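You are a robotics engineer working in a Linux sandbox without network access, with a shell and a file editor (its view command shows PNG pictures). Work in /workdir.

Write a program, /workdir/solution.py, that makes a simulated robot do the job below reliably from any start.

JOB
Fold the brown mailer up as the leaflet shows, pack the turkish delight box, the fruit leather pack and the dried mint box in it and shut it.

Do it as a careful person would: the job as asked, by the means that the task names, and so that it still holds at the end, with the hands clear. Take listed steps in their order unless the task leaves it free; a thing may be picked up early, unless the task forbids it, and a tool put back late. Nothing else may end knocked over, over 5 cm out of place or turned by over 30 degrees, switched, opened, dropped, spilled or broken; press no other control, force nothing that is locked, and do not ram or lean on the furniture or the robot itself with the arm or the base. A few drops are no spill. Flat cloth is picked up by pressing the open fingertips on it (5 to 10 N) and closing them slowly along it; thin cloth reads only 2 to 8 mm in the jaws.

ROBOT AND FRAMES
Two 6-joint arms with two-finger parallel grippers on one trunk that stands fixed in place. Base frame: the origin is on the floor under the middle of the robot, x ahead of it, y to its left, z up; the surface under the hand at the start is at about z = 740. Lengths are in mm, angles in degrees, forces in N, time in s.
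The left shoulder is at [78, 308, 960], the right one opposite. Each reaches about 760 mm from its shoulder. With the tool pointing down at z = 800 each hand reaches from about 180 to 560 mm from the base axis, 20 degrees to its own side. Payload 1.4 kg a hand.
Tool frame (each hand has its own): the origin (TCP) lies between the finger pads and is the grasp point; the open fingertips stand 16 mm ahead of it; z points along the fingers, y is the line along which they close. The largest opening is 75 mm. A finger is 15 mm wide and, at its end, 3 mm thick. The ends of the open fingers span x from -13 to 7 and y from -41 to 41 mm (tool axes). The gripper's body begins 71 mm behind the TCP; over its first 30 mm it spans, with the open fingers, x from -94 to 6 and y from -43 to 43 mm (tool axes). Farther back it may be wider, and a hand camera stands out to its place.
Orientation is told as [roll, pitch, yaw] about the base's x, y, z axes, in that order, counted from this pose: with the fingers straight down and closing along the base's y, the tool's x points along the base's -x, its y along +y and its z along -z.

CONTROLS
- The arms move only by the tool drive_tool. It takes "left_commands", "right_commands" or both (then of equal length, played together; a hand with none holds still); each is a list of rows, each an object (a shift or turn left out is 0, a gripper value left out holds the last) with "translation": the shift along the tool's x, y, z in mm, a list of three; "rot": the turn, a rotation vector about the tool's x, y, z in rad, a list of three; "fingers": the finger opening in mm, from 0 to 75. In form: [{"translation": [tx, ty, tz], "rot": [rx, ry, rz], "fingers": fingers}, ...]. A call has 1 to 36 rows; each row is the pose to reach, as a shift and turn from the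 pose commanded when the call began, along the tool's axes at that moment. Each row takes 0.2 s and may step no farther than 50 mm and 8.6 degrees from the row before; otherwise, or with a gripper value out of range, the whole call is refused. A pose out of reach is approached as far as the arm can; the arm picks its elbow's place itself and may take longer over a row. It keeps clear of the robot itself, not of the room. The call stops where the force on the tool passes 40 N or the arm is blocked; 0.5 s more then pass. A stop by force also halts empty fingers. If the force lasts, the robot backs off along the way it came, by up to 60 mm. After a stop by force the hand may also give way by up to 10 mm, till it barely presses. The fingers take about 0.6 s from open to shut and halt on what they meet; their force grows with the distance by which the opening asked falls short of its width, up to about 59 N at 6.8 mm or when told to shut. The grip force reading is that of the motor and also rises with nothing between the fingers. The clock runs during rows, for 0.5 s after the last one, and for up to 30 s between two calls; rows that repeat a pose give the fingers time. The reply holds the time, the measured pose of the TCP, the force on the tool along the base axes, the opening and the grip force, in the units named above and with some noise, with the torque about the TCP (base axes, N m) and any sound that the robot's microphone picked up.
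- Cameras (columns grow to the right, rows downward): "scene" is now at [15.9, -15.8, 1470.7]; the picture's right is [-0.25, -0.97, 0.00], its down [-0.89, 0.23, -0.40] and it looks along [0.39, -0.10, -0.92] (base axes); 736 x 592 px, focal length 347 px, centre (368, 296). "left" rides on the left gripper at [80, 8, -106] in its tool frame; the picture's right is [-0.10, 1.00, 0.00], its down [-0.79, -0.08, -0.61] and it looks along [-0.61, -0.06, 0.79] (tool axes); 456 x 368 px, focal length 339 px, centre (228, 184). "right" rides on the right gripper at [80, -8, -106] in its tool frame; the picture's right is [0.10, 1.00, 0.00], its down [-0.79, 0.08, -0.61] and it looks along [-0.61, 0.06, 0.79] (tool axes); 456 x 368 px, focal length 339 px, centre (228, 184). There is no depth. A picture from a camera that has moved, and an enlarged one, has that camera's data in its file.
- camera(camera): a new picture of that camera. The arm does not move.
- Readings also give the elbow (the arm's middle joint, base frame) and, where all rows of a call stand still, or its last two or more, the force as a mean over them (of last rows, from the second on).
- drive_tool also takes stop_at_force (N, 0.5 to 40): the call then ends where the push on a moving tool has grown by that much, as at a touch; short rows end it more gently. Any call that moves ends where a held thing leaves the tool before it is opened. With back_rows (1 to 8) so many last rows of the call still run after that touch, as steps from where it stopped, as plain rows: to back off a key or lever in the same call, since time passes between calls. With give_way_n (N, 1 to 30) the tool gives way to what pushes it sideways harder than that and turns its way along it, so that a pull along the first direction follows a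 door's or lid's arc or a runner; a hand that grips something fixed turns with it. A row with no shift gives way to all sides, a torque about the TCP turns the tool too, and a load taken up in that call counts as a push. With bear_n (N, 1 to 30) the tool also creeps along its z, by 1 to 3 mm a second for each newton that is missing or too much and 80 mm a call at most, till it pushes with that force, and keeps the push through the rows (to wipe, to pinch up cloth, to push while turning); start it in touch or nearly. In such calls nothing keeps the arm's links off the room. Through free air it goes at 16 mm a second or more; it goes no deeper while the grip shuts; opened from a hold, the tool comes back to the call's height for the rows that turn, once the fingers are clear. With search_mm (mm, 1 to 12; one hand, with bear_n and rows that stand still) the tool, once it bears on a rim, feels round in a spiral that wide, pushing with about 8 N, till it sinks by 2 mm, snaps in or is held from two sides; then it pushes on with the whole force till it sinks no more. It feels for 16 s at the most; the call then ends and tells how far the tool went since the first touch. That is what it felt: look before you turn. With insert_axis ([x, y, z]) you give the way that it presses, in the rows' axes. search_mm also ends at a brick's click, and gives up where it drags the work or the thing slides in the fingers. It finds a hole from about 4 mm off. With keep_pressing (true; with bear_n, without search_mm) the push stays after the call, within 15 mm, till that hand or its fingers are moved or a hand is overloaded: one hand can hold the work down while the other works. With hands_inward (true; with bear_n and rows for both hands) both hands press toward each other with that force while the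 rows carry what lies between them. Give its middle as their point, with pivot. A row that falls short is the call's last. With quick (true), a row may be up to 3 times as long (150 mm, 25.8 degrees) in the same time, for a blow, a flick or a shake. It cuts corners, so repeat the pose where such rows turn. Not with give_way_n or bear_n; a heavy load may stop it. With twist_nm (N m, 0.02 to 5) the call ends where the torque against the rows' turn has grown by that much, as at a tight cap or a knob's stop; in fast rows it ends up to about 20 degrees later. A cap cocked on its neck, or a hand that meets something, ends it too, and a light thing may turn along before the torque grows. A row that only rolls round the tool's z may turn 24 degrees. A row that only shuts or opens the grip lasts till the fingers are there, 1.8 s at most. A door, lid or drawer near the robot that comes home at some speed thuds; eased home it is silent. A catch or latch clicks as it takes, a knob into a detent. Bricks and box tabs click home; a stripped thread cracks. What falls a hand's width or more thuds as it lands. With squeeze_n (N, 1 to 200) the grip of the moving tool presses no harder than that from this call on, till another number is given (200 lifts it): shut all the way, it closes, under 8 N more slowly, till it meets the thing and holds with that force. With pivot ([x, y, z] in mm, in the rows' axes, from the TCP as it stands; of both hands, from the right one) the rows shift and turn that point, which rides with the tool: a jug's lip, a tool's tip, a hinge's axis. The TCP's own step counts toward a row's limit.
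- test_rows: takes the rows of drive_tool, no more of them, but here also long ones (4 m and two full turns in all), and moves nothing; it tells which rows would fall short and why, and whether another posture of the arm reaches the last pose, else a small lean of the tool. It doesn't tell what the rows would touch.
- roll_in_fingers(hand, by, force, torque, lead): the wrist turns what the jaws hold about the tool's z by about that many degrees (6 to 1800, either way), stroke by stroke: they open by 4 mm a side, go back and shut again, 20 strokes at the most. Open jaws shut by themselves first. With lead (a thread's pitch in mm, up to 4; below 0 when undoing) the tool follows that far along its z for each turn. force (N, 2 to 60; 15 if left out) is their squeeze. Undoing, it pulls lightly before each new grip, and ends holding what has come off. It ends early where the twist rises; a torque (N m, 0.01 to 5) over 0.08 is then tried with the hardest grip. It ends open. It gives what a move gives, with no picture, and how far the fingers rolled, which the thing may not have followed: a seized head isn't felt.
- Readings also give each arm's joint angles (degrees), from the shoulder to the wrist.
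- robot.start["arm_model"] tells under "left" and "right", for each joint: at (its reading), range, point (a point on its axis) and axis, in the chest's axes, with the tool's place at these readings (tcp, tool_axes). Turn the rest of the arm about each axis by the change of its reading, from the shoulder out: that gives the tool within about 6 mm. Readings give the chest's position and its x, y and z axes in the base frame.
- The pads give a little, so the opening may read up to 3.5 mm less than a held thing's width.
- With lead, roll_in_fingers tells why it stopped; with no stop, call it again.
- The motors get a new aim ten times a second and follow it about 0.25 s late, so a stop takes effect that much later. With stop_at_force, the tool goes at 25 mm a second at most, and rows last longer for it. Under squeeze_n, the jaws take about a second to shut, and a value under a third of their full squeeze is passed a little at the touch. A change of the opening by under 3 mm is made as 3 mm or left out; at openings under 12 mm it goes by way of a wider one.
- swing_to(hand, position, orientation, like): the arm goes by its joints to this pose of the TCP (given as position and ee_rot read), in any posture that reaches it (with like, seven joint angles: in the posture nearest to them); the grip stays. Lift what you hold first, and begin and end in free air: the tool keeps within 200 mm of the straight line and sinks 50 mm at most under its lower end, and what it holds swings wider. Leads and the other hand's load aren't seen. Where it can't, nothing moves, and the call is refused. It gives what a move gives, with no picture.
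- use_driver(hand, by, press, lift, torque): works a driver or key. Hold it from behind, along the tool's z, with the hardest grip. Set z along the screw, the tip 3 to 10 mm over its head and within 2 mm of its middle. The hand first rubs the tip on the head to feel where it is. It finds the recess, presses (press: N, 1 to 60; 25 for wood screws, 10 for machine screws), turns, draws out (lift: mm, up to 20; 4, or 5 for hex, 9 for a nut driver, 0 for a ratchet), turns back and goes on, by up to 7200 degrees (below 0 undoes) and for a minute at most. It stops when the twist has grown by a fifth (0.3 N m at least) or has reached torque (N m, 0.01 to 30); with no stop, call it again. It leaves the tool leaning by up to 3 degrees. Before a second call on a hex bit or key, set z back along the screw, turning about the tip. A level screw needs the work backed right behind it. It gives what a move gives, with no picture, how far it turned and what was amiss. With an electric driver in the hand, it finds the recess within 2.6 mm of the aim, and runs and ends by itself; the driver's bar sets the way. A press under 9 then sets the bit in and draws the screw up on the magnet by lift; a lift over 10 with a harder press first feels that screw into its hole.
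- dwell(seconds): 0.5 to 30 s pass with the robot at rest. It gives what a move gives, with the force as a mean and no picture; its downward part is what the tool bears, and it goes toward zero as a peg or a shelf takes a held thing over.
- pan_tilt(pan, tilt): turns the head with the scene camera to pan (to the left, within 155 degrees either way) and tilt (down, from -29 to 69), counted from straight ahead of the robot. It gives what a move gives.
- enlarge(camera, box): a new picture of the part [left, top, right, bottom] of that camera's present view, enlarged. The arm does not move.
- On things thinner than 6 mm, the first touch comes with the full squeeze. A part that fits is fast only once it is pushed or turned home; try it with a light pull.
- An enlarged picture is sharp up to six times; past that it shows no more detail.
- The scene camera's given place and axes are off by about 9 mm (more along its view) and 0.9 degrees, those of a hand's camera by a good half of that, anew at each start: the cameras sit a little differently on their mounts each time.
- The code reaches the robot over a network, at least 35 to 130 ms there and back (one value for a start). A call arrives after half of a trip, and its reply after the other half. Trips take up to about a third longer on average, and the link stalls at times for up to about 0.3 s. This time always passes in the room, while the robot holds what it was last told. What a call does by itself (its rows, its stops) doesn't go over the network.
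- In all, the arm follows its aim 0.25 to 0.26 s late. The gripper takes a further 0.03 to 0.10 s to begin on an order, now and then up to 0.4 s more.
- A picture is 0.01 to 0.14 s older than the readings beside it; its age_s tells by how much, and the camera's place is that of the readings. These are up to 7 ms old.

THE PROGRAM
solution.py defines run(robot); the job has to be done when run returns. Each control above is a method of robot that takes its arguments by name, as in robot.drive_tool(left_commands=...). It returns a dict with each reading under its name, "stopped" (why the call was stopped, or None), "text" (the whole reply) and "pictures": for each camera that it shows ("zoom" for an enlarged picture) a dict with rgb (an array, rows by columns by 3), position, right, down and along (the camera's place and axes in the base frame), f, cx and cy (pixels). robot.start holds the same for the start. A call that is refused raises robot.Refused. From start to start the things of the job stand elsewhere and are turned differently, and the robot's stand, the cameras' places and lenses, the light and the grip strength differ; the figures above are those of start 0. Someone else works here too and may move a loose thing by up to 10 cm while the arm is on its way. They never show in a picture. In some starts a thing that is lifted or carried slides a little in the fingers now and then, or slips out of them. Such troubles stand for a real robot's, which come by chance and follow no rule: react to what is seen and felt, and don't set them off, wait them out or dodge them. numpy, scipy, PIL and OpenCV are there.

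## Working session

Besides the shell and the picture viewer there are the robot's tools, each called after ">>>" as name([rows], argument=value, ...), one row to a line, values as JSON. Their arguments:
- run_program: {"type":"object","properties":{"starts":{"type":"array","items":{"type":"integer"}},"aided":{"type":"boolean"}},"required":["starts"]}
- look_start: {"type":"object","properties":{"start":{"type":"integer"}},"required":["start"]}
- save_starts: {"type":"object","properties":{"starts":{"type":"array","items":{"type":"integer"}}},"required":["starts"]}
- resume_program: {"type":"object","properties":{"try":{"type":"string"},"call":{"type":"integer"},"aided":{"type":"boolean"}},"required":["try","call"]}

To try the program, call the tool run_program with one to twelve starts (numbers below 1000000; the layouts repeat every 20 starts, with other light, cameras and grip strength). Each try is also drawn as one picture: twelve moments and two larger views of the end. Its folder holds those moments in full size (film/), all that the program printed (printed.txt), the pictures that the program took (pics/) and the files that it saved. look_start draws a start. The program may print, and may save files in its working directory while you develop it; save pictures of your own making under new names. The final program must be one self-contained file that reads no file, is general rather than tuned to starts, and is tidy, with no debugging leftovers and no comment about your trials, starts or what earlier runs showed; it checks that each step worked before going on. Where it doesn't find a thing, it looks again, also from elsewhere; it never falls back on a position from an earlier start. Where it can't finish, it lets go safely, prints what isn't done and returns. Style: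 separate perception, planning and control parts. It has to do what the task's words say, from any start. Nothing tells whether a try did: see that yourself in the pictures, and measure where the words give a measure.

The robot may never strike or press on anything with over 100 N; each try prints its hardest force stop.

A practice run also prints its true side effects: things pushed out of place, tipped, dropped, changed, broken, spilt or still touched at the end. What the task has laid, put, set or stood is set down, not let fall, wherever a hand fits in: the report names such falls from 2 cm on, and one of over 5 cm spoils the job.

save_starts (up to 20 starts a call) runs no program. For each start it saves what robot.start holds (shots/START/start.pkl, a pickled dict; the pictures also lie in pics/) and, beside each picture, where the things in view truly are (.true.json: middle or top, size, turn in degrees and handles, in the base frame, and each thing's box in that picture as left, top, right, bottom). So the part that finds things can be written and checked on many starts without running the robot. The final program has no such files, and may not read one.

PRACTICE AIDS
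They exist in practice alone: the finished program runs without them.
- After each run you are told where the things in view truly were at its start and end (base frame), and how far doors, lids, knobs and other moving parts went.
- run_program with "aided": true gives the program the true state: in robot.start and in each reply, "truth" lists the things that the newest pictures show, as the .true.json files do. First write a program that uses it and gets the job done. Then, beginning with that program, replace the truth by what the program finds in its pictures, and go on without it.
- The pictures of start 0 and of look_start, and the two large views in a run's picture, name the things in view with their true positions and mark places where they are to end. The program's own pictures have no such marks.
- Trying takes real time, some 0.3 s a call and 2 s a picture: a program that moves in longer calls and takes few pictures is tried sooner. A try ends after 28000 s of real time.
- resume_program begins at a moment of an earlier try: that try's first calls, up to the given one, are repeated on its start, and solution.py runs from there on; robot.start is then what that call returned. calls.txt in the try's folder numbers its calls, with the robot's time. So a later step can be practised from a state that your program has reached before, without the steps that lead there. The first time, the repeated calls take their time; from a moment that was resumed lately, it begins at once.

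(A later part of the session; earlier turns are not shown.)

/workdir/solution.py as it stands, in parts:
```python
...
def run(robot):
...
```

```bash
cd /workdir; sed -n '1,4p;34,56p;70,173p;184,246p' dev/f_fold.py
```

```text
def lean(M,hand,side=0,back=0,camera='out'):
    """tool leaning to its own side and toward the robot by so many degrees"""
    s=SIDE[hand]; z=vec(-s*np.tan(np.radians(side)),np.tan(np.radians(back)),-1)
    return M.tool(z,(s,0,0) if camera=='out' else (0,-1,0))
def pincer(A,M,h,edge,out,rot,deg=45,squeeze=10,press=25,D=None):
    """rot: upright orientation, closing along out"""
    edge=vec(*edge,0); out=vec(*out,0); axis=M.R@np.cross(out,UP); sg=np.sign((M.R.T@rot[:,1])@out)
    def W(p,which,a,grip,force=(0,0,0),share=1,half=37.5):
        R=turn(axis,a)@rot
        return M.way(np.array(p)-which*sg*half*(M.R.T@R[:,1]),R,grip,force,share*which*sg*half)
    P=edge+6*out
    A.move({h:[W(P+60*UP,1,-8,75),W(P+15*UP,1,-8,75)]})
    A.move({h:[W(P+2*UP,1,-8,75),W(P+2*UP,1,-8,75,-2*UP)]},step=6)
    at=lambda which: M.inv(A.tip(h)+which*sg*A.width(h)/2*A.pose(h)[1][:,1])
    z=at(1)[2]; P=edge-6*out+z*UP
    A.move({h:[W(P,1,-8,75,-2*UP-3*out)]},step=6); P=at(1); print('  pad at',P-edge,z.round(1))
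    Q=P-75*out+3*UP
    A.move({h:[W(P,1,-2,75,-4*UP),W(Q,-1,-2,75,-press*UP,0)]},step=12); print('  tips',at(1),at(-1),M.R.T@A.push(h))
    if D: D.look('pressed',hands=[])
    A.move({h:[W(Q,-1,-2,55,-press*UP,0)]},rest=4,squeeze_n=squeeze); print('  width',A.width(h))
    path=[W(Q,-1,-2,55,-press*UP,1,36)]
    for a in np.arange(2,deg+1,4):
        path.append(W(Q,-1,a,55,-press*UP,1,36))
        if D:
            A.move({h:path},step=10); path=[]; D.look(a,hands=[]); print('  tips',at(1),at(-1),A.width(h),A.reading[h+'_gripper_force']); a<20 and A.robot.enlarge(camera=h,box=[100,100,380,324])
    if path: A.move({h:path},step=10)
    A.move({h:[W(Q,-1,deg,75),W(Q+40*UP,-1,deg,75),W(Q+100*UP,-1,0,75)]},step=20,squeeze_n=200)
def grasp_pose(M,g):
    R,_=M.place(g.panel); z=turn(UP,g.slant)@-PANELS[g.panel].out
    return M.on(g.panel,vec(*g.point,0)),R@tool_axes(z,g.flip*np.cross(UP,z))
def scoop(A,M,g,tau,depth,D=None,gap=46,clear=8,angles=None):
    """pinch a panel whose edge stands a little off the table, bending it to tau"""
    h=g.hand; out=M.axes@PANELS[g.panel].out; N=M.bent(angles or {g.panel:tau}); tip,rot=grasp_pose(N,g); z=rot[:,2]
    e=cos(tau)*out+sin(tau)*UP; n=cos(tau)*UP-sin(tau)*out
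    E=M.on(g.panel,vec(*g.point,0)+depth*PANELS[g.panel].out); T=E-depth*e-(1.5+clear)*n
    W=lambda p,grip,f=(0,0,0): Way(p+n*grip/2,rot,grip,vec(*f))
    short=max(0,(743-T[2])/e[2]); T=T+short*e
    A.move({h:[W(T-80*z,gap),W(T-28*z,gap)]}); miss=A.goal[h].tip-A.tip(h); print('  miss',miss,'short',short)
    A.move({h:[W(T-14*z+miss,gap),W(T+miss,gap,2*z*(short>0))]},step=7)
    if D: D.look('scoop',hands=[h]); D.side(h)
    T=T+miss+(clear+4)*n; tip=tip+short*e
    A.move({h:[W(T,gap-2*clear-8),W(T+(tip-T)*.1,10),W(T+(tip-T)*.3,0),W(tip,0,-4*UP)]},step=8,rest=2)
    return N,g._replace(point=vec(*g.point)+short*PANELS[g.panel].out[:2])
def let_go(A,g,M,rest,gap=30):
    """ease the panel back to about where it stays, open, and draw off"""
    N=M.bent(rest if isinstance(rest,dict) else {g.panel:rest}); carry(A,g,between(M,N,4),2); release(A,g.hand,gap)
def release(A,h,gap=30,off=None):
    tip,rot=A.pose(h); A.move({h:[Way(tip,rot,0),Way(tip,rot,gap),Way(tip,rot,gap),Way(tip+55*(-rot[:,2] if off is None else off),rot,gap)]},step=15,squeeze_n=200)
def carry(A,g,states,down=5,step=20):
    A.move({g.hand:[Way(*grasp_pose(M,g),0,-down*UP) for M in states]},step=step)
def between(M,N,n=8):
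    return [Mailer(M.origin+(N.origin-M.origin)*t,M.yaw+(N.yaw-M.yaw)*t,{k:M.angle(k)+(N.angle(k)-M.angle(k))*t for k in PANELS}) for t in np.arange(1,n+1)/n]
def held(A,h):
    if not .8<A.width(h)<5: raise Failure(f'{h} holds nothing {A.width(h)}')
def grab(A,M,g,gap=34,down=3):
    h=g.hand; tip,rot=grasp_pose(M,g); z=-M.place(g.panel)[0]@PANELS[g.panel].out if 'wall' in g.panel else rot[:,2]
    A.move({h:[Way(tip-75*z,rot,gap),Way(tip-45*z,rot,gap)]},squeeze_n=200); miss=A.goal[h].tip-A.tip(h)
    A.move({h:[Way(tip+miss,rot,gap),Way(tip+miss,rot,0),Way(tip+miss,rot,0,-down*UP)]},step=15,rest=1); held(A,h)
def away(A,h,M,z=150):
    s=SIDE[h]; p=M.inv(A.goal[h].tip); A.move({h:[Way(M.at(p[0],p[1],max(p[2],z))),Way(vec(330,-s*300,930),M.tool((0,0,-1),(0,-1,0)))]})
def raised(M,z): return Mailer(M.origin+z*UP,M.yaw,M.angles)
def both(A,gs,states,downs,step=20):
    A.move({g.hand:[Way(*grasp_pose(M,g),0,-d*UP) for M in states] for g,d in zip(gs,downs)},step=step)
def overfold(A,M,g,to,force,squeeze,hold=5,D=None):
    """the tool keeps its lean and the panel pivots in a light grip"""
    h=g.hand; rot=A.goal[h].rot; a0=M.angle(g.panel); W=lambda a,f: Way(grasp_pose(M.bent({g.panel:a}),g)[0],rot,0,-f*UP)
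    A.move({h:[W(a0,force[0])]},step=10); A.move({h:[A.goal[h]]},rest=2,squeeze_n=squeeze)
    A.move({h:[W(a,f) for a,f in zip(np.linspace(a0,to,5),np.linspace(*force,5))]},step=8)
    A.robot.dwell(seconds=hold)
    if D: D.look('over',hands=[h])
    A.move({h:[W((a0+to)/2,force[0]*.6),W(a0,4)]},step=10)
def chain(h,t1,t2): return {h+' outer wall':t1,h+' wall top':t2,h+' inner wall':t2}
def park(A,h,M):
    s=SIDE[h]; tip,rot=A.goal[h][:2]; p=M.inv(tip)
    A.move({h:[Way(M.at(p[0],p[1],max(p[2],150)),rot),Way(vec(330,-s*290,910),tool_axes((0,0,-1),(-1,0,0)))]})
def anchor(A,M,h,u,slant):
    s=SIDE[h]; g=Grasp(h,'front wall',(s*u,-100),s*slant,-s); grab(A,M,g,down=8); return g
def front_ear(A,D,M,h,to=143):
    s=SIDE[h]; n=h+' front ear'; g=Grasp(h,n,(s*122,-97),-s*80,s); N=M.bent({n:8,'front wall':88})
    grab(A,N,g); N2=N.bent({n:to}); carry(A,g,between(N,N2,10),1); A.robot.dwell(seconds=6); D.look(n,hands=[h])
    let_go(A,g,N2,85,24)
def back_ear(A,D,M,an,h,to=120):
    s=SIDE[h]; n=h+' back ear'; g=Grasp(h,n,(s*120,85),-s*17,s)
    carry(A,an,[raised(M,58)],-1)
    N,g=scoop(A,raised(M,34),g,55,22,gap=64,clear=14)
    N=raised(N,-34); both(A,[an,g],[N],[5,3])
    N2=N.bent({n:to}); carry(A,g,between(N,N2,6),4); A.robot.dwell(seconds=6); D.look(n,hands=[h])
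    let_go(A,g,N2,72,24)
def side_wall(A,D,M,an,h,t1=86,t2=60):
    s=SIDE[h]; g=Grasp(h,h+' inner wall',(s*205,0),-s*15,s)
    carry(A,an,[raised(M,58)],-1)
    N,g=scoop(A,raised(M,50),g,55,22,gap=64,clear=14,angles=chain(h,5,25))
    N=raised(N,-50); both(A,[an,g],[N],[5,3]); release(A,an.hand); park(A,an.hand,M); D.look('side',hands=[h])
    for a,b in ((5,t2),(t1,(120-t1)/2)):
        N2=N.bent(chain(h,a,b)); carry(A,g,between(N,N2,6),3); N=N2; A.robot.dwell(seconds=4); D.look((a,b),hands=[h])
    let_go(A,g,N,chain(h,.63*(t1-12),.6*(t2-12)),24)
def upright(M,h,out=0,back=0):
    s=SIDE[h]; return M.tool(cos(back)*vec(-s*sin(out),0,-cos(out))+vec(0,sin(back),0),(0,-1,0))
def press_flat(A,D,M,h,u0,v,high,inner,low,side,down,hold=5):
    s=SIDE[h]; R=upright(M,h); W=lambda u,z,f=(0,0,0): M.way((s*(u0+u),v,z),R,0,f)
    A.move({h:[W(55,120),W(55,high)]})
    A.move({h:[W(25,high),W(0,high,(-s*side,0,0)),W(-inner,high,(-s*side*.9,0,-down*.5))]},step=15); D.look('in',hands=[h])
    A.move({h:[W(-inner,low,(-s*side*.3,0,-down))]},step=8); A.robot.dwell(seconds=hold); D.look('flat',hands=[h])
    A.move({h:[W(-inner,high,(-s*side*.5,0,0)),W(-inner+15,high+15),W(15,80),W(15,130)]},step=20)
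def outer_wall(A,D,M,an,h,v=-25):
    s=SIDE[h]; R=upright(M,h,40); W=lambda u,z,f=(0,0,0),R=R: M.way((s*u,v,z),R,0,f)
    carry(A,an,[raised(M,58)],-1)
    A.move({h:[W(270,130),W(230,22),W(160,20)]}); D.look('under',hands=[h])
    e=lambda a: vec(s*cos(a),0,sin(a)); n=lambda a: vec(-s*sin(a),0,cos(a)); H=vec(s*93.4,v,1.5)
    f=lambda a: .2*np.radians(.365*a+7.6)/.055*n(a)
    A.move({h:[W(145,22,f(30))],an.hand:[Way(*grasp_pose(M,an),0,-8*UP)]},step=12); D.look('down',hands=[h])
    S=np.arange(40,93,7.5)
    A.move({h:[M.way(H+52*e(a)-4.5*n(a),upright(M,h,40-(a-40)*.4),0,f(a)) for a in S],an.hand:[Way(*grasp_pose(M,an),0,-8*UP-M.axes@f(a)*vec(.5,.5,0)) for a in S]},step=15)
    A.robot.dwell(seconds=5); D.look('up',hands=[h])
    A.move({h:[M.way(H+52*e(55)-4.5*n(55),R,0),W(175,45),W(230,120)],an.hand:[Way(*grasp_pose(M,an),0,-8*UP)]},step=20)
def pin(A,M,h,u,v,R,force=6):
    z=M.axes.T@R[:,2]; P=vec(u,v,3)
    A.move({h:[M.way(P-130*z,R,0),M.way(P-20*z)]}); A.move({h:[M.way(P),M.way(P,force=(0,0,-force))]},step=10)
    return lambda: A.move({h:[M.way(P),M.way(P-130*z)]})
def back_wall(A,D,M,to=86):
    n='left back ear'; g=Grasp('left',n,(-122,92),-9,-1)
    unpin=pin(A,M,'right',25,0,upright(M,'right',12,12))
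    grab(A,M,g); N=M.bent({n:90}); carry(A,g,[N],3); N2=N.bent({'back wall':68}); carry(A,g,between(N,N2,6),4); A.robot.dwell(seconds=5); D.look('back 1',hands=['left'])
    let_go(A,g,N2,{'back wall':35,n:M.angle(n)},30); M=D.look('free',hands=[])
    g=Grasp('left',n,(-122,92),-45,-1); grab(A,M.bent({n:max(80,M.angle(n))}),g); unpin(); A.move({'right':[M.way((200,-30,190),upright(M,'right',30,28))]})
    N=M.bent({n:90}); carry(A,g,[N],3); N2=N.bent({'back wall':to}); carry(A,g,between(N,N2,6),6)
    return g,N2
def straddle(M,h,t1,r,tilt,grip,force=(0,0,0),back=28,v=0,off=0):
    """outer fingertip on the outer wall, r from its foot, the tool tilted outward from the wall"""
    s=SIDE[h]; e=lambda a: vec(s*cos(a),0,sin(a)); n=lambda a: vec(-s*sin(a),0,cos(a)); a=t1-tilt
    return M.way(vec(s*93.4,v,1.5)+r*e(t1)-(1.5+off)*n(t1)+grip/2*n(a),M.tool(-cos(back)*e(a)+vec(0,sin(back),0),(0,-1,0)),grip,force)
def outer_wall2(A,D,M,h,v=-25,lift=45):
    s=SIDE[h]; o=OTHER[h]; R=upright(M,h,40); W=lambda u,z,f=(0,0,0),R=R: M.way((s*u,v,z),R,0,f); G=A.goal[o]._replace(aside=0.)
    A.move({o:[G._replace(tip=G.tip+lift*UP,force=UP)]},step=15)
    A.move({h:[W(270,130),W(230,22),W(160,20)]}); D.look('under',hands=[h])
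    e=lambda a: vec(s*cos(a),0,sin(a)); n=lambda a: vec(-s*sin(a),0,cos(a)); H=vec(s*93.4,v,1.5)
    f=lambda a: .2*np.radians(.365*a+7.6)/.055*n(a)
    A.move({h:[W(145,22,f(30))],o:[G._replace(force=-8*UP)]},step=12); D.look('down',hands=[h])
    S=np.arange(40,93,7.5)
    A.move({h:[M.way(H+52*e(a)-4.5*n(a),upright(M,h,40-(a-40)*.4),0,f(a)) for a in S],o:[G._replace(force=-8*UP-M.axes@f(a)*vec(.5,.5,0)) for a in S]},step=15)
    A.robot.dwell(seconds=5); D.look('up',hands=[h])
    A.move({h:[M.way(H+52*e(55)-4.5*n(55),R,0),W(175,45),W(230,120)],o:[G._replace(force=-8*UP)]},step=20)
def soft(A,paths,**k):
    try: A.move(paths,**k)
    except Failure:
        if 'left the tool' not in A.reading['stopped']: raise
        A.move(paths,**k)
def roll_over(A,D,M,h,t):
    s=SIDE[h]; n=lambda a: vec(-s*sin(a),0,cos(a)); W=lambda *a,back=40,**k: straddle(M,h,*a,back=back,v=32,**k)
    P=W(t,50,25,54,off=8); z=M.axes@vec(s*cos(t-10),0,sin(t-10))
    A.move({h:[P._replace(tip=P.tip+90*z+30*UP),P._replace(tip=P.tip+45*z)]})
    A.move({h:[P,W(t,50,25,50)]},step=12); D.look('on',hands=[h])
    A.move({h:[W(a,50,25,50,1.2*(a-t)/40*n(a)) for a in np.linspace(t,90,6)]},step=12); D.look('up',hands=[h])
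    A.move({h:[W(90,42,12,45,n(90),back=44),W(90,32,2,38,n(90),back=50)]},step=8); D.look('down',hands=[h])
    soft(A,{h:[W(90,32,0,10,back=50),W(90,32,0,10,back=50)._replace(grip=0)]},step=8,rest=8); D.look('shut',hands=[h])
def latch(A,D,M,h):
    def L(t):
        D.note(A.robot.enlarge(camera='scene',box=[250,200,500,400])); M=D.frame()
        print(t,[round(M.angle(h+' '+k),1) for k in ('outer wall','wall top','inner wall')],A.width(h),A.force(h),'palm',M.inv(A.tip(h)+A.pose(h)[1]@PALM),A.push(h)[2].round())
    tip,rot=A.pose(h)
    A.move({h:[Way(tip,rot,13),Way(tip-7*UP,rot,13,-8*UP,PALM)]},step=5,rest=2); L('open')
    A.move({h:[Way(A.tip(h),rot,13,-14*UP,PALM)]},step=10,rest=1); L(14)
    A.move({h:[Way(A.tip(h),rot,0,-14*UP,PALM)]},rest=5,squeeze_n=3); L('light')
    for f in (24,30,34,35,36,36):
        A.move({h:[Way(A.tip(h)-UP,A.pose(h)[1],0,-f*UP,PALM)]},step=10,rest=6); L(f)
        if 'click' in A.reading['text']: break
    A.move({h:[Way(A.tip(h)+5*UP,A.pose(h)[1],0,-8*UP)]},step=15); L('off')
def chain(h,t1,t3): return {h+' outer wall':t1,h+' wall top':2+.1*t3,h+' inner wall':t3}
def raise_side(A,D,M,g):
    h=g.hand; o=OTHER[h]; s=SIDE[h]; G=A.goal[o]._replace(aside=0.); t0,t3=M.angle(h+' outer wall'),M.angle(h+' inner wall')
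    n=lambda a: M.axes@vec(-s*sin(a),0,cos(a))
    def go(S):
        A.move({h:[Way(*grasp_pose(M.bent(chain(h,a,b)),g),0,f*n(a)) for a,b,f in S],o:[G._replace(force=-8*UP-f*n(a)) for a,b,f in S]},step=20)
    go([(a,t3+(8-t3)*(a-t0)/(90-t0),.8+1.6*a/90) for a in np.linspace(t0,90,8)[1:]]); A.robot.dwell(seconds=5); D.look('raised')
    go([(a,b,f) for a,b,f in zip(np.linspace(90,45,5),np.linspace(8,72,5),np.linspace(2,0,5))]); A.robot.dwell(seconds=3); D.look('bent')
    go([(48,42,0)]); release(A,h,24)
def roll_over(A,D,M,h,t):
    s=SIDE[h]; n=lambda a: vec(-s*sin(a),0,cos(a)); W=lambda *a,back=40,**k: straddle(M,h,*a,back=back,v=32,**k)
    P=W(t,100,0,60,off=62); z=M.axes@vec(s*cos(t-10),0,sin(t-10))
    A.move({h:[P._replace(tip=P.tip+60*UP),P]})
    A.move({h:[W(t,92,10,60,off=25),W(t,70,20,56,off=10)]},step=12); D.look('swept',hands=[h])
    A.move({h:[W(t,50,25,54,off=5),W(t,50,25,50)]},step=12); D.look('on',hands=[h])
    A.move({h:[W(a,50,25,50,1.2*(a-t)/40*n(a)) for a in np.linspace(t,90,6)]},step=12); D.look('up',hands=[h])
    A.move({h:[W(90,42,12,45,n(90),back=44),W(90,32,2,38,n(90),back=50)]},step=8); D.look('down',hands=[h])
    soft(A,{h:[W(90,32,0,10,back=50),W(90,32,0,10,back=50)._replace(grip=0)]},step=8,rest=8); D.look('shut',hands=[h])
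def roll_over(A,D,M,h,t):
    s=SIDE[h]; n=lambda a: vec(-s*sin(a),0,cos(a)); W=lambda *a,back=30,**k: straddle(M,h,*a,back=back,v=32,**k)
    H=vec(s*(93.4+72*cos(t)),32,1.5+72*sin(t))
    def inner(du,dz,el,grip=66,back=34): return M.way(H+vec(s*du,0,dz)-grip/2*n(el),M.tool(-cos(back)*vec(s*cos(el),0,sin(el))+vec(0,sin(back),0),(0,-1,0)),grip)
    A.move({h:[inner(30,100,50),inner(25,48,50)]})
    A.move({h:[inner(-10,42,38),W(t+8,50,t+8-30,54,off=3)]},step=12); D.look('on',hands=[h])
    A.move({h:[W(a,50,min(25,a-30),50,1.5*(a-t)/40*n(a),back=30+10*(a-t)/(90-t)) for a in np.linspace(t+12,90,6)]},step=12); D.look('up',hands=[h])
    A.move({h:[W(90,42,12,45,n(90),back=44),W(90,32,2,38,n(90),back=50)]},step=8); D.look('down',hands=[h])
    soft(A,{h:[W(90,32,0,10,back=50),W(90,32,0,10,back=50)._replace(grip=0)]},step=8,rest=8); D.look('shut',hands=[h])
```

```bash
cd /workdir; sed -n '5,33p;247,278p;322,325p;429,520p' dev/f_fold.py; cat dev/b_model.py | sed -n '/class Grasp/,$p'
```

```text
def hold(A,M,hand,u,v,rot,force=14):
    A.move({hand:[M.way((u,v,130),rot,0),M.way((u,v,15))]})
    A.move({hand:[M.way((u,v,3)),M.way((u,v,3),force=(0,0,-force))]},step=10)
def padway(M,rot,grip,out):
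    """ways for the end of the finger that lies toward out"""
    y=M.R.T@rot[:,1]; off=y*np.sign(y@out)*grip/2
    return (lambda p,force=(0,0,0): M.way(np.array(p)-off,rot,grip,force)),off
def lift_edge(A,M,h,hinge,out,length,rot,deg=44,push=5,across=1.3,grip=40):
    hinge=vec(*hinge,0); out=vec(*out,0); P=hinge+out*(length+10); W,off=padway(M,rot,grip,out)
    A.move({h:[W(P+20*UP)]})
    A.move({h:[W(P+2*UP),W(P+2*UP,-2*UP)]},step=6)
    z=(M.inv(A.tip(h))+off)[2]; E=hinge+out*(length-2)+z*UP
    A.move({h:[W(E,-2*UP-out*2.5),W(E,-2.5*UP-out*push)]},step=6)
    at=M.inv(A.tip(h))+off; print('  edge z',z.round(1),at,'off',((at-hinge)@out-length).round(1))
    hinge=hinge+out*((at-hinge)@out-length)+at[2]*UP
    e=lambda a: cos(a)*out+sin(a)*UP; n=lambda a: cos(a)*UP-sin(a)*out
    A.move({h:[W(hinge+length*e(a),-push*e(a)+n(a)*across*min(1,a/12)) for a in np.arange(0,deg+1,4)]},step=10)
    return lambda: A.move({h:[W(hinge+length*e(deg)),W(hinge+length*e(deg)+15*out+10*UP)]},step=15)
def drag(A,D,M,G,force=7):
    pts={'left':(-125,0),'right':(125,0)}
    A.move({h:[M.way((*pts[h],130),lean(M,h,10,0,'front'),0),M.way((*pts[h],15))] for h in HANDS})
    A.move({h:[M.way((*pts[h],3)),M.way((*pts[h],3),force=(0,0,-force))] for h in HANDS},step=10)
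    y0=np.degrees(np.arctan2(M.R[1,0],M.R[0,0])); y1=np.degrees(np.arctan2(G.R[1,0],G.R[0,0]))
    Fs=[Frame(*(M.o+(G.o-M.o)*t)[:2],y0+(y1-y0)*t) for t in np.linspace(0,1,6)[1:]]
    def f(h):
        d=unit(G.P(*pts[h],0)-M.P(*pts[h],0)); return d*force*.4-force*UP
    A.move({h:[Way(F.P(*pts[h],3),lean(F,h,10,0,'front'),0,f(h)) for F in Fs] for h in HANDS},step=15)
    A.move({h:[G.way((*pts[h],3)),G.way((*pts[h],130))] for h in HANDS},step=20)
    return D.look('dragged',half=200)
def item_grasp(h,c,yaw):
    best=None
    for flip in (0,180):
        e=vec(cos(yaw+flip),sin(yaw+flip),0)
        for lean in sorted(range(-44,45,2),key=abs):
            rot=tool_axes(-cos(lean)*UP+sin(lean)*e,e); m=min(joint_margin(h,vec(c[0],c[1],z),rot) for z in (743,800))
            if m>6:
                if best is None or abs(lean)-min(m,30)*.2<best[0]: best=(abs(lean)-min(m,30)*.2,rot,yaw+flip)
                break
    return best[1:]
def pack(A,D,M,name,floor,h='left'):
    t=D.T[name]; c=vec(*t['centre']); L,Wd,H=t['size']; rot,yaw=item_grasp(h,c,t['yaw']); low=max(5,H-14)
    P=vec(c[0],c[1],740+low); z=rot[:,2]
    A.move({h:[Way(P+110*UP,rot,75),Way(P+40*UP,rot,75)]}); miss=A.goal[h].tip-A.tip(h)
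    A.move({h:[Way(P+miss,rot,75)]},step=15); A.move({h:[Way(P+miss,rot,0)]},rest=5,squeeze_n=14); w=A.width(h); print(name,'width',w,'miss',miss,A.tip(h)-P)
    R=turn(UP,M.yaw+180-yaw)@rot; Q=M.at(0,2,floor+low)
    A.move({h:[Way(P+105*UP,rot,0),Way(M.at(0,-5,110),R,0),Way(M.at(0,2,max(floor+low+20,85)),R,0)]}); miss=(A.goal[h].tip-A.tip(h))*vec(1,1,0)
    A.move({h:[Way(Q+miss+15*UP,R,0)]},step=15); A.move({h:[Way(Q+miss,R,0,-3*UP)]},step=6,rest=1); D.look('in',hands=[h]); D.side(h)
    A.move({h:[Way(Q+miss,R,w+9),Way(Q+miss,R,w+9),Way(M.at(0,0,110)+miss,R,w+9)]},step=20,squeeze_n=200)
    return floor+H
def pack(A,D,M,name,floor,h='left'):
    t=D.T[name]; c=vec(*t['centre']); L,Wd,H=t['size']; rot,yaw=item_grasp(h,c,t['yaw']); low=H-12
    P=vec(c[0],c[1],740+low); z=rot[:,2]
    R=turn(M.axes[:,0],12)@turn(UP,M.yaw+180-yaw)@rot; via=Way(M.at(-240,-15,120),R,0)
    A.move({h:[Way(P+110*UP,rot,75),Way(P+40*UP,rot,75)]}); miss=A.goal[h].tip-A.tip(h)
    A.move({h:[Way(P+miss,rot,75)]},step=15); A.move({h:[Way(P+miss,rot,0)]},rest=5,squeeze_n=12); w=A.width(h); print(name,'width',w,'miss',miss,A.tip(h)-P)
    Q=M.at(0,6,floor+low+5)
    A.move({h:[Way(P+105*UP,rot,0),via,Way(M.at(0,-15,110),R,0),Way(M.at(0,-6,max(floor+low+25,85)),R,0)]}); miss=(A.goal[h].tip-A.tip(h))*vec(1,1,0)
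    A.move({h:[Way(Q+miss+15*UP,R,0)]},step=15); A.move({h:[Way(Q+miss,R,0,-3*UP)]},step=6,rest=1); D.look('in',hands=[h])
    A.goal[h]=A.goal[h]._replace(grip=w+7)
    A.move({h:[Way(Q+miss,R,w+7),Way(Q+miss,R,w+7),Way(Q+miss,R,w+7),Way(M.at(0,-12,115)+miss,R,w+7),via._replace(grip=75)]},step=20)
    return floor+H
def wing_way(M,h,du,front,rear,v=178,el=35,force=(0,0,0)):
    """fingers du outside the wing's crease, so far before and behind the lid"""
    s=SIDE[h]; R,_=M.place('lid')
    return Way(M.on('lid',vec(s*(81.7+du),v,(front-rear)/2)),R@tool_axes((-s*cos(el),-sin(el),0),(0,1,0)),front+rear,R@vec(s*force[0],*force[1:]))
def stand_by(A,M,*hands):
    paths={}
    for h in hands:
        s=SIDE[h]; tip,rot=A.goal[h][:2]; p=M.local(tip); a=Way(M.at(s*max(s*p[0],150),min(p[1],-50),max(p[2],130)),rot)
        keep=A.goal[h]; A.goal[h]=a._replace(grip=keep.grip); paths[h]=[a]+A.swing(h,Way(M.at(s*235,-20,170),M.tool((-s*.7,0,-1),(0,-1,0)))); A.goal[h]=keep
    A.move(paths)
def tuck_wings(A,D,M,to=56,bent=99):
    L=lambda t: D.look(t,P=(0,20,120),half=170); t0=M.angle('lid')
    def W(h,lid,wing,rear=0,off=0,f=0,drive=0,el=32,yaw=20):
        s=SIDE[h]; N=M.bent({'lid':lid,h+' lid wing':wing}); R=N.place('lid')[0]
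        z=vec(-s*cos(yaw)*cos(el),-sin(el),sin(yaw)*cos(el)); y=vec(s*sin(yaw),0,cos(yaw)); rot=R@tool_axes(z,np.cross(z,y)*np.sign(np.cross(z,y)[1]))
        a=N.on(h+' lid wing',vec(s*(81.7+32),194,-1.5)); grip=((a-N.on('lid',vec(0,194,-1.5-rear)))@R[:,2])/cos(yaw)
        return Way(a-grip/2*R@y-off*rot[:,2],rot,grip,R@vec(-s*f,-1.5*drive,drive))
    A.move({h:A.swing(h,W(h,t0,45,14,70),W(h,t0,45,14,20)) for h in HANDS}); L('near')
    A.move({h:[W(h,t0,50,12),W(h,t0,68,8,f=.7),W(h,t0,84,4,f=1.5),W(h,t0+3,bent,f=2.5,drive=.3)] for h in HANDS},step=10); L('in')
    for a in (30,45,to): A.move({h:[W(h,a,bent,f=2.5,drive=.7+a/60)] for h in HANDS},step=10); L(a)
    A.robot.dwell(seconds=4)
    A.move({h:[W(h,to,85,drive=1.5),W(h,to,85,3,15),W(h,to,85,8,30),W(h,to,85,8,80)] for h in HANDS},step=8); L('free')
def crease_flap(A,D,M,h='left',lid=-35,to=116):
    s=SIDE[h]; g=Grasp(h,'tuck flap',(s*30,270),-s*38,s); tip,rot=grasp_pose(M,g); out=M.place(g.panel)[0]@PANELS[g.panel].out
    A.move({h:A.swing(h,Way(tip+55*out-20*rot[:,2],rot,50))},squeeze_n=200); miss=A.goal[h].tip-A.tip(h)
    A.move({h:[Way(tip+miss,rot,50),Way(tip+miss,rot,0)]},step=15,rest=2); held(A,h)
    S=lambda a: M.bent({'tuck flap':a,'lid':lid*min(1,a/110)}); W=lambda a: Way(*grasp_pose(S(a),g),0,-(2+6*min(1,a/110))*UP)
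    A.move({h:[W(a) for a in np.linspace(15,to,8)]},step=20); A.robot.dwell(seconds=5); D.look('held',hands=[h],P=(0,60,120),half=150)
    N=M.bent({'tuck flap':64,'lid':14}); carry(A,g,between(S(to),M.bent({'tuck flap':70,'lid':-5}),5)+[N],2); A.robot.dwell(seconds=3); D.look('back',hands=[h],P=(0,60,120),half=150)
    carry(A,g,[M.bent({'tuck flap':64,'lid':2})],1); release(A,h,30)
def corner_way(M,h,lid,flap,dl=28,df=38,lift=0,wider=0,f=0,u=5,side=20):
    s=SIDE[h]; N=M.bent({'lid':lid,'tuck flap':flap})
    a,b=N.on('lid',vec(s*u,231.8-dl,-1.5)),N.on('tuck flap',vec(s*u,231.8+df,-1.5)); out=M.axes[:,0]*s
    z=unit(np.cross(M.axes[:,0],a-b)); z*=-np.sign(z[2])
    return Way((a+b)/2-lift*z,tool_axes(cos(side)*z-sin(side)*out,out),min(75,np.linalg.norm(a-b)+wider),-f*UP)
def close_lid(A,D,M,h='left'):
    L=lambda t: D.look(t,hands=[h],P=(0,20,100),half=170); W=lambda *a,**k: corner_way(M,h,*a,**k); t=M.angle('lid'); b=M.angle('tuck flap'); s=SIDE[h]
    A.move({h:A.swing(h,W(t,b,lift=70,wider=12),W(t,b,lift=35,wider=12))}); L('over')
    A.move({h:[W(t,b,wider=4)]},step=12); L('on')
    for p,f in (((t+8,b+12),3),((t+16,b+28),4),((46,113),4)): A.move({h:[W(*p,f=f)]},step=10); L(p)
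    for a in (56,61,66): A.move({h:[W(a,113,f=4)]},step=8); L(a)
    def P(a,back,grip,f,up=0):
        R=turn(M.axes[:,0],back)@M.tool((-s*sin(20),0,-cos(20)),(s,0,0)); y=R[:,1]*np.sign(R[:,1]@M.axes[:,1])
        return Way(M.bent({'lid':a}).on('lid',vec(s*5,231.8-28,-1.5))-grip/2*y+up*UP,R,grip,-f*UP)
    A.move({h:[P(67,28,48,4),P(70,5,58,4)]},step=8); L('flap off')
    for a,f in ((80,5),(90,6),(90,12)): A.move({h:[P(a,0,60,f)]},step=6,rest=2); L((a,f))
    A.robot.dwell(seconds=4); A.move({h:[P(90,0,60,3),P(90,0,60,0,10),P(90,0,60,0,25),P(90,0,60,0,80)]},step=6); L('end')
def corner_way(M,h,lid,flap,dl=30,df=38,lift=0,wider=0,f=0,u=5,side=25,most=10):
    s=SIDE[h]; N=M.bent({'lid':lid,'tuck flap':flap}); n=N.place('lid')[0][:,2]
    a,b=N.on('lid',vec(s*u,231.8-dl,-1.5)),N.on('tuck flap',vec(s*u,231.8+df,-1.5)); out=M.axes[:,0]*s
    y=unit(a-b)
    if y[2]<-sin(most): y=cos(most)*M.axes[:,1]-sin(most)*UP
    w=(a-b)@n/(y@n); z=unit(np.cross(M.axes[:,0],y)); z*=-np.sign(z[2])
    return Way(b+w/2*y-lift*z,tool_axes(cos(side)*z-sin(side)*out,out),min(75,w+wider),-f*UP)
def fold_wing(A,D,M,h,to=120,down=12):
    s=SIDE[h]; o=OTHER[h]; n=h+' lid wing'; L=lambda t: D.look(t,hands=[h],P=(0,20,120),half=170); K=A.goal[o]._replace(force=-down*UP); inward=-s*M.axes[:,0]
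    g=Grasp(h,n,(s*118,188),s*45,s); W=lambda a,back=0,grip=0,f=0,lid=M.angle('lid'): (lambda t,r: Way(t-back*r[:,2],r,grip,-f*UP))(*grasp_pose(M.bent({n:a,'lid':lid}),g))
    A.move({h:A.swing(h,W(0,60,50))},squeeze_n=200); miss=A.goal[h].tip-A.tip(h)
    A.move({h:[W(0,0,k)._replace(tip=W(0).tip+miss) for k in (50,0)],o:[K]},step=15,rest=2); held(A,h)
    A.move({h:[W(a,f=2,lid=4) for a in np.linspace(15,to,8)]},step=20); A.robot.dwell(seconds=4); L('bent')
    A.move({h:[W(95,lid=3),W(70,lid=3),W(70,0,30,lid=3),W(70,0,30,lid=3),W(68,55,30,lid=3)]},step=20); M=M.bent({'lid':L('free').angle('lid')})
    A.move({h:[W(35,65,40,lid=3),wing_way(M,h,75,42,14,200),wing_way(M,h,40,42,14)]}); L('side')
    for *p,f in ((12,40,8,0),(-10,38,4,2.5),(-28,28,2,3)):
        A.move({h:[wing_way(M,h,*p,force=(-f,0,0))],o:[K._replace(force=K.force-f*inward)]},step=12); L(p)
    soft(A,{h:[wing_way(M,h,-28,3,-3)],o:[K]},step=8,rest=3); A.robot.dwell(seconds=3); L('flat'); print(A.width(h))
    A.move({h:[wing_way(M,h,*p) for p in ((-26,20,4),(-10,40,10),(30,40,20),(80,40,20,200))]},step=15)
def close_lid(A,D,M,h='left'):
    L=lambda t: D.look(t,hands=[h],P=(0,20,100),half=170); W=lambda *a,**k: corner_way(M,h,*a,**k); t=M.angle('lid'); b=M.angle('tuck flap'); s=SIDE[h]
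    A.move({h:A.swing(h,W(t,b,lift=70,wider=16),W(t,b,lift=35,wider=16))}); L('over')
    A.move({h:[W(t,b,wider=12)]},step=12); L('on')
    for p,w,f in (((15,b+5),8,2),((28,b+15),3,3),((38,96),0,4),((46,113),0,4)): A.move({h:[W(*p,wider=w,f=f)]},step=10); L(p)
    for a in (56,61,66): A.move({h:[W(a,113,f=4)]},step=8); L(a)
    def P(a,back,grip,f,up=0):
        R=turn(M.axes[:,0],back)@M.tool((-s*sin(25),0,-cos(25)),(s,0,0)); y=R[:,1]*np.sign(R[:,1]@M.axes[:,1])
        return Way(M.bent({'lid':a}).on('lid',vec(s*5,231.8-30,-1.5))-grip/2*y+up*UP,R,grip,-f*UP)
    soft(A,{h:[P(67,28,48,4),P(70,5,58,4)]},step=8); L('flap off')
    for a,f in ((80,5),(90,6),(90,12)): soft(A,{h:[P(a,0,60,f)]},step=6,rest=2); L((a,f))
    A.robot.dwell(seconds=4); soft(A,{h:[P(90,0,60,3),P(90,0,60,0,10),P(90,0,60,0,25),P(90,0,60,0,80)]},step=6); L('end')
def close_lid(A,D,M,h='left'):
    L=lambda t: D.look(t,hands=[h],P=(0,20,100),half=170); t=M.angle('lid'); b=M.angle('tuck flap'); s=SIDE[h]; o=OTHER[h]; d=42; K=A.goal[o]
    def W(lid,flap,wider=0,lift=0,squeeze=0.):
        N=M.bent({'lid':lid,'tuck flap':flap}); R=N.place('lid')[0]; Rf=N.place('tuck flap')[0]
        mf=5*(flap-max(b,.635*(flap-12))); ml=6*(lid-max(t,.635*(lid-12))); fn=mf/d; ft=(fn*(d+110*cos(flap))-ml)/(110*sin(flap))
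        F=(1-squeeze)*(fn*Rf[:,2]-ft*Rf[:,1])+squeeze*(ml/110*R[:,2]-4.5*R[:,1])
        return corner_way(M,h,lid,flap,d,d,lift,wider)._replace(force=F)
    A.move({h:A.swing(h,W(t,b,28,70),W(t,b,28,35))}); L('over')
    A.move({h:[W(t,b,28)]},step=12); L('on')
    for p in ((t+4,b+17,26),(t+7,90,24),(17,105,22),(22,116,20),(22,116,6),(22,116,0,0,1)):
        w=W(*p); A.move({h:[w],o:[K._replace(force=-10*UP-w.force*vec(1,1,0))]},step=10); L(p)
    A.move({o:[K]}); release(A,o); stand_by(A,M,o); L('alone')
    for a in (34,46,54,60,66): A.move({h:[W(a,116,0,0,1)]},step=8); L(a)
    def P(a,back,grip,f,up=0):
        R=turn(M.axes[:,0],back)@M.tool((-s*sin(25),0,-cos(25)),(s,0,0)); y=R[:,1]*np.sign(R[:,1]@M.axes[:,1]); N=M.bent({'lid':a})
        return Way(N.on('lid',vec(s*5,231.8-d,-1.5))-grip/2*y+up*UP,R,grip,f*N.place('lid')[0][:,2])
    soft(A,{h:[P(67,26,56,4),P(70,5,66,4)]},step=8); L('flap off')
    for a,f in ((80,6),(90,8),(90,14)): soft(A,{h:[P(a,0,66,f)]},step=6,rest=2); L((a,f))
```

```bash
cd /workdir; sed -n '520,540p' dev/f_fold.py; grep -n "Grasp" dev/*.py | grep -v f_fold | head; python3 - <<'E'
import glob,re,os
for d in sorted(glob.glob('runs/0[2-8]*')):
    n=int(d[5:8])
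    if n<28 or n>80: continue
    s=open(d+'/solution.py').read() if os.path.exists(d+'/solution.py') else ''
    i=s.rfind('def run(')
    if i<0: continue
    body=s[i:].split('STATES=')[0]
    if n in (30,31,32,33,34,36,37,39,42,57,61,62,64,75,77,80): print('#####',d); print(body.strip())
E
```

```text
    for a,f in ((80,6),(90,8),(90,14)): soft(A,{h:[P(a,0,66,f)]},step=6,rest=2); L((a,f))
    A.robot.dwell(seconds=4); soft(A,{h:[P(90,0,66,3),P(90,0,66,0,10),P(90,0,66,0,25),P(90,0,66,0,80)]},step=6); L('end')
##### runs/030_start7
def run(robot):
    A=DevArms(robot); D=Aid(robot,A); M=D.frame(); h='right'
    g=Grasp(h,'front wall',(55,-107),20,-1)
    N,g=scoop(A,M,g,62,14,D); D.look('pinched',hands=[h]); D.side(h)
    N2=N.bent({'front wall':90}); carry(A,g,between(N,N2,3)); D.look(90,hands=[h])
    let_go(A,g,N2,62); M=D.look('free',hands=[h])
    g=Grasp(h,'front wall',(55,-92),20,-1)
    N,g=scoop(A,M,g,62,29,D); D.look('pinched',hands=[h]); D.side(h)
    for a,x,yaw in ((75,385,-88),(95,370,-95),(115,350,-102),(130,335,-106),(145,320,-110)):
        N2=Mailer((x,-45,740),yaw,{'front wall':a}); carry(A,g,between(N,N2,3)); N=N2; D.look(a,hands=[h])
    D.side(h)
##### runs/031_start7
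def run(robot):
    A=DevArms(robot); D=Aid(robot,A); M=D.frame(); h='right'
    g=Grasp(h,'front wall',(55,-108.5),20,-1)
    N=Frame(395,-49,-85,{'front wall':90}); N2=Frame(380,-49,-92,{'front wall':125})
    carry(A,g,between(N,N2,6),8); M=D.look(125,hands=[h]); D.side(h)
    rot=A.goal[h].rot; off=A.goal[h].tip-grasp_pose(N2,g)[0]
    for a,f in ((135,14),(145,16),(155,18),(165,20),(175,25)):
        gap=3+13*sin(a-125); tip=grasp_pose(N2.bent({'front wall':a}),g)[0]; n=N2.place('front wall')[0][:,2]
        A.move({h:[Way(tip+n*(gap/2-1.5),rot,gap if a>135 else 0,-f*UP)]},step=8,rest=1); D.look(a,hands=[h])
    D.side(h)
    A.move({h:[Way(grasp_pose(N2.bent({'front wall':145}),g)[0],rot,8,-8*UP),Way(grasp_pose(N2,g)[0],rot,0,-5*UP)]},step=8); D.look('back',hands=[h])
    let_go(A,g,N2,92); D.look('free',hands=[h])
##### runs/032_start7
def run(robot):
    A=DevArms(robot); D=Aid(robot,A); M=D.frame(); h='right'
    g=Grasp(h,'front wall',(55,-108.5),20,-1)
    N2=M.bent({'front wall':128}); carry(A,g,[N2],12); M=D.look(128,hands=[h])
    rot=A.goal[h].rot
    A.move({h:[A.goal[h]]},rest=3,squeeze_n=12); D.look('light',hands=[h]); print(A.reading['right_gripper_force'])
    for a,f in ((138,16),(148,18),(158,20),(168,22),(175,25)):
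        tip=grasp_pose(N2.bent({'front wall':a}),g)[0]
        A.move({h:[Way(tip,rot,0,-f*UP)]},step=8,rest=1); D.look(a,hands=[h]); print(A.reading['right_gripper_force'])
    D.side(h)
    A.move({h:[Way(grasp_pose(N2.bent({'front wall':145}),g)[0],rot,0,-12*UP),Way(grasp_pose(N2,g)[0],rot,0,-8*UP)]},step=8); D.look('back',hands=[h])
    let_go(A,g,N2,92); D.look('free',hands=[h])
##### runs/033_start7
def run(robot):
    A=DevArms(robot); D=Aid(robot,A); M=D.frame(); h='right'; s=1; o='left'
    A.move({h:[M.way((150,-60,130))]})
    an=Grasp(o,'front wall',(-s*72,-98),-s*40,s); grab(A,M,an,down=8); M=D.look('anchor',hands=[o])
    n=h+' front ear'; g=Grasp(h,n,(s*122,-97),-s*75,s); N=M.bent({n:5,'front wall':88})
    grab(A,N,g); D.look('ear',hands=[h])
    for a in (50,95,125,145):
        N2=N.bent({n:a}); carry(A,g,between(N,N2,4),1); N=N2; D.look(a,hands=[h])
    D.side(h); let_go(A,g,N,88,24); D.look('free',hands=[])
##### runs/034_start7
def run(robot):
    A=DevArms(robot); D=Aid(robot,A); M=D.frame(); h='right'; s=1; o='left'
    n=h+' front ear'; g=Grasp(h,n,(s*122,-97),-s*75,s); N=M.bent({n:145,'front wall':88})
    def free(tag):
        let_go(A,g,N,85,24); return D.look(tag,hands=[])
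    robot.dwell(seconds=30); M=free('30 s')
    grab(A,M,g); carry(A,g,between(M,N,5),1); D.look('again',hands=[]); M=free('twice')
    grab(A,M,g)
    for k in range(4): carry(A,g,between(M,N,5)+between(N,M,5),1)
    carry(A,g,between(M,N,5),1); D.look('again',hands=[]); M=free('7 times')
##### runs/036_start7
def run(robot):
    A=DevArms(robot); D=Aid(robot,A); M=D.frame(); h='right'; s=1; o='left'
    an=Grasp(o,'front wall',(-s*72,-98),-s*40,s)
    U=raised(M,58); carry(A,an,[U],-1); D.look('lifted',hands=[o])
    print({k[13:]:v['centre'][2]-741 for k,v in D.new.items() if 'right' in k or 'lid' in k or 'tuck' in k})
    n=h+' back ear'; g=Grasp(h,n,(s*120,85),-s*20,s)
    N,g=scoop(A,raised(M,34),g,55,22,gap=64,clear=14); D.look('pinched',hands=[h]); D.side(h)
    N=raised(N,-34); both(A,[an,g],[N],[5,3]); D.look('down',hands=HANDS)
    N2=N.bent({n:115}); carry(A,g,between(N,N2,4),6); D.look(115,hands=[h])
    overfold(A,N2,g,155,(12,12),5,D=D)
    let_go(A,g,N2,92,24); M=D.look('free',hands=[])
##### runs/037_start7
def run(robot):
    A=DevArms(robot); D=Aid(robot,A); M=D.frame()
    park(A,'right',M)
    an=Grasp('left','front wall',(-72,-98),-40,1); G=Frame(372,0,-90,M.angles); carry(A,an,between(raised(M,8),raised(G,8),3)+[G],1)
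    release(A,'left'); park(A,'left',M); M=D.look('moved',hands=[])
    an=anchor(A,M,'right',61,40); M=D.look('anchor',hands=[])
    front_ear(A,D,M,'left'); M=D.look('free',hands=[])
    A.move({'left':[M.way((-130,-30,150))]})
    back_ear(A,D,M,an,'left'); M=D.look('free',hands=[])
    A.move({'left':[M.way((-200,30,150))]})
    side_wall(A,D,M,an,'left',70,40); park(A,'left',M); M=D.look('free',hands=[])
    an=anchor(A,M,'left',25,15); M=D.look('anchor',hands=[])
    side_wall(A,D,M,an,'right'); park(A,'right',M); M=D.look('free',hands=[])
##### runs/039_start7
def run(robot):
    A=DevArms(robot); D=Aid(robot,A); M=D.frame()
    an=anchor(A,M,'left',48,40); G=Frame(372,-10,-90,M.angles); carry(A,an,between(raised(M,8),raised(G,8),3),1); carry(A,an,[G],8)
    M=D.look('moved',hands=[])
    press_flat(A,D,M,'right',90,84,32,33,11,4,7); M=D.look('free',hands=[])
    press_flat(A,D,M,'right',165,0,42,38,26,1.2,1.5); M=D.look('free',hands=[])
    outer_wall(A,D,M,an,'right'); park(A,'right',M); M=D.look('free',hands=[])
##### runs/042_start7
def run(robot):
    A=DevArms(robot); D=Aid(robot,A); M=D.frame()
    an=anchor(A,M,'left',48,40); G=Frame(362,-10,-90,M.angles); carry(A,an,between(raised(M,8),raised(G,8),3),1); carry(A,an,[G],8)
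    M=D.look('moved',hands=[])
    press_flat(A,D,M,'right',90,84,30,27,22,1.2,1.5); M=D.look('free',hands=[])
    press_flat(A,D,M,'right',165,0,42,38,22,1.2,1.5); M=D.look('free',hands=[])
    outer_wall(A,D,M,an,'right'); M=D.look('free',hands=[])
    release(A,'left',off=UP); A.move({'left':[M.way((-60,-40,130)),M.way((-110,80,130),upright(M,'left'))]}); M=D.look('free',hands=[])
    g,N=back_wall(A,D,M); M=D.look('held',hands=['left'])
    roll_over(A,D,M,'right')
##### runs/057_start7
def run(robot):
    A=DevArms(robot); D=Aid(robot,A); M=D.frame(); h='right'; s=1; PALM=vec(6,0,-87)
    def L(t):
        D.note(robot.enlarge(camera='scene',box=[300,200,500,360])); M=D.frame()
        print(t,[round(M.angle('right '+k),1) for k in ('outer wall','wall top','inner wall')],A.width(h),A.reading['right_gripper_force'],A.force(h),'palm',M.inv(A.tip(h)+A.pose(h)[1]@PALM),round(A.reading['time_s'],1))
    def dwell(t):
        A.reading=robot.dwell(seconds=t); A.after({})
    tip,rot=A.goal[h][:2]; y=M.axes[:,0]; L('start')
    A.move({h:[Way(tip,rot,0,-14*UP,PALM),Way(tip-y,rot,13,-14*UP,PALM)]},rest=2); L(13)
    A.move({h:[Way(tip,rot,0,-14*UP,PALM)]},rest=5,squeeze_n=3); L('light')
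    for f in (22,28,34):
        A.move({h:[Way(tip-(f-14)/5*UP,rot,0,-f*UP,PALM)]},step=10,rest=3); L(f)
    for k in range(4): dwell(1.5); L(k)
    tip,rot=A.pose(h); A.move({h:[Way(tip,rot,0),Way(tip+5*UP,rot,30)]},step=15); D.look('open',hands=[h])
##### runs/061_start7
def run(robot):
    A=DevArms(robot); D=Aid(robot,A); M=D.frame(); h='right'
    roll_over(A,D,M,'left',39)
    latch(A,D,M,'left')
##### runs/062_start7
def run(robot):
    A=DevArms(robot); D=Aid(robot,A); M=D.frame(); h='right'
    roll_over(A,D,M,'left',39)
    latch(A,D,M,'left')
##### runs/064_start7
def run(robot):
    A=DevArms(robot); D=Aid(robot,A); D.note(robot.camera(camera='scene')); M=D.frame(); floor=3
    for n in ('turkish delight box','fruit leather pack','dried mint box'): floor=pack(A,D,M,n,floor); M=D.look('packed',hands=[])
    an=anchor(A,M,'right',48,40)
    fold_flap(A,D,M); D.look('free',hands=[],P=(0,20,120),half=150)
##### runs/075_start7
def run(robot):
    A=DevArms(robot); D=Aid(robot,A); D.note(robot.camera(camera='scene')); M=D.frame().bent({'back wall':90,'lid':0,'front wall':90})
    D.show=lambda n: 'lid' in n or 'tuck' in n
    K={'back wall':90,'front wall':90}; look=lambda t: D.look(t,hands=[],P=(0,60,120),half=150).bent(K)
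    an=Grasp('right','front wall',(48,-100),40,-1); G=Frame(395,0,-90,M.angles)
    carry(A,an,between(M,G,3),1); M=look('moved'); carry(A,an,[M],8)
    fold_wing(A,D,M,'left'); release(A,'right'); stand_by(A,M,*HANDS); M=look('left')
    anchor(A,M,'left',48,40); M=look('anchor')
    fold_wing(A,D,M,'right'); M=look('right')
    crease_flap(A,D,M,'right'); release(A,'left'); stand_by(A,M,*HANDS); M=look('flap')
    close_lid(A,D,M); stand_by(A,M,'left'); robot.dwell(seconds=10); D.look('final')
##### runs/077_start7
def run(robot):
    A=DevArms(robot); D=Aid(robot,A); D.note(robot.camera(camera='scene')); K={'back wall':90,'front wall':90}; M=D.frame().bent({**K,'lid':0})
    D.show=lambda n: 'lid' in n or 'tuck' in n; look=lambda t: D.look(t,hands=[],P=(0,60,120),half=150).bent(K)
    h='right'; s=1; g=Grasp(h,'tuck flap',(s*30,270),-s*38,s); lid=-30; to=118
    S=lambda a: M.bent({'tuck flap':a,'lid':lid*min(1,a/110)}); W=lambda a: Way(*grasp_pose(S(a),g),0,-(1+3*min(1,a/110))*UP)
    A.move({h:[W(a) for a in np.linspace(15,to,8)]},step=20); A.robot.dwell(seconds=5); D.look('held',hands=[h],P=(0,60,120),half=150)
    N=M.bent({'tuck flap':64,'lid':14}); carry(A,g,between(S(to),M.bent({'tuck flap':70,'lid':-5}),5)+[N],2); A.robot.dwell(seconds=3); D.look('back',hands=[h],P=(0,60,120),half=150)
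    carry(A,g,[M.bent({'tuck flap':64,'lid':2})],1); release(A,h,30)
    release(A,'left'); stand_by(A,M,*HANDS); M=look('flap')
    close_lid(A,D,M); stand_by(A,M,'left'); robot.dwell(seconds=10); D.look('final')
##### runs/080_start7
def run(robot):
    A=DevArms(robot); D=Aid(robot,A); D.note(robot.camera(camera='scene')); K={'back wall':90,'front wall':90}; M=D.frame().bent({**K,'lid':6,'tuck flap':58})
    D.show=lambda n: 'lid'==n[-3:] or 'tuck' in n; look=lambda t: D.look(t,hands=[],P=(0,60,120),half=150).bent(K)
    g=A.goal['right']; A.move({'right':[g._replace(tip=g.tip+35*UP)]})
    close_lid(A,D,M,'right'); stand_by(A,M,'right'); robot.dwell(seconds=10); D.look('final')
```

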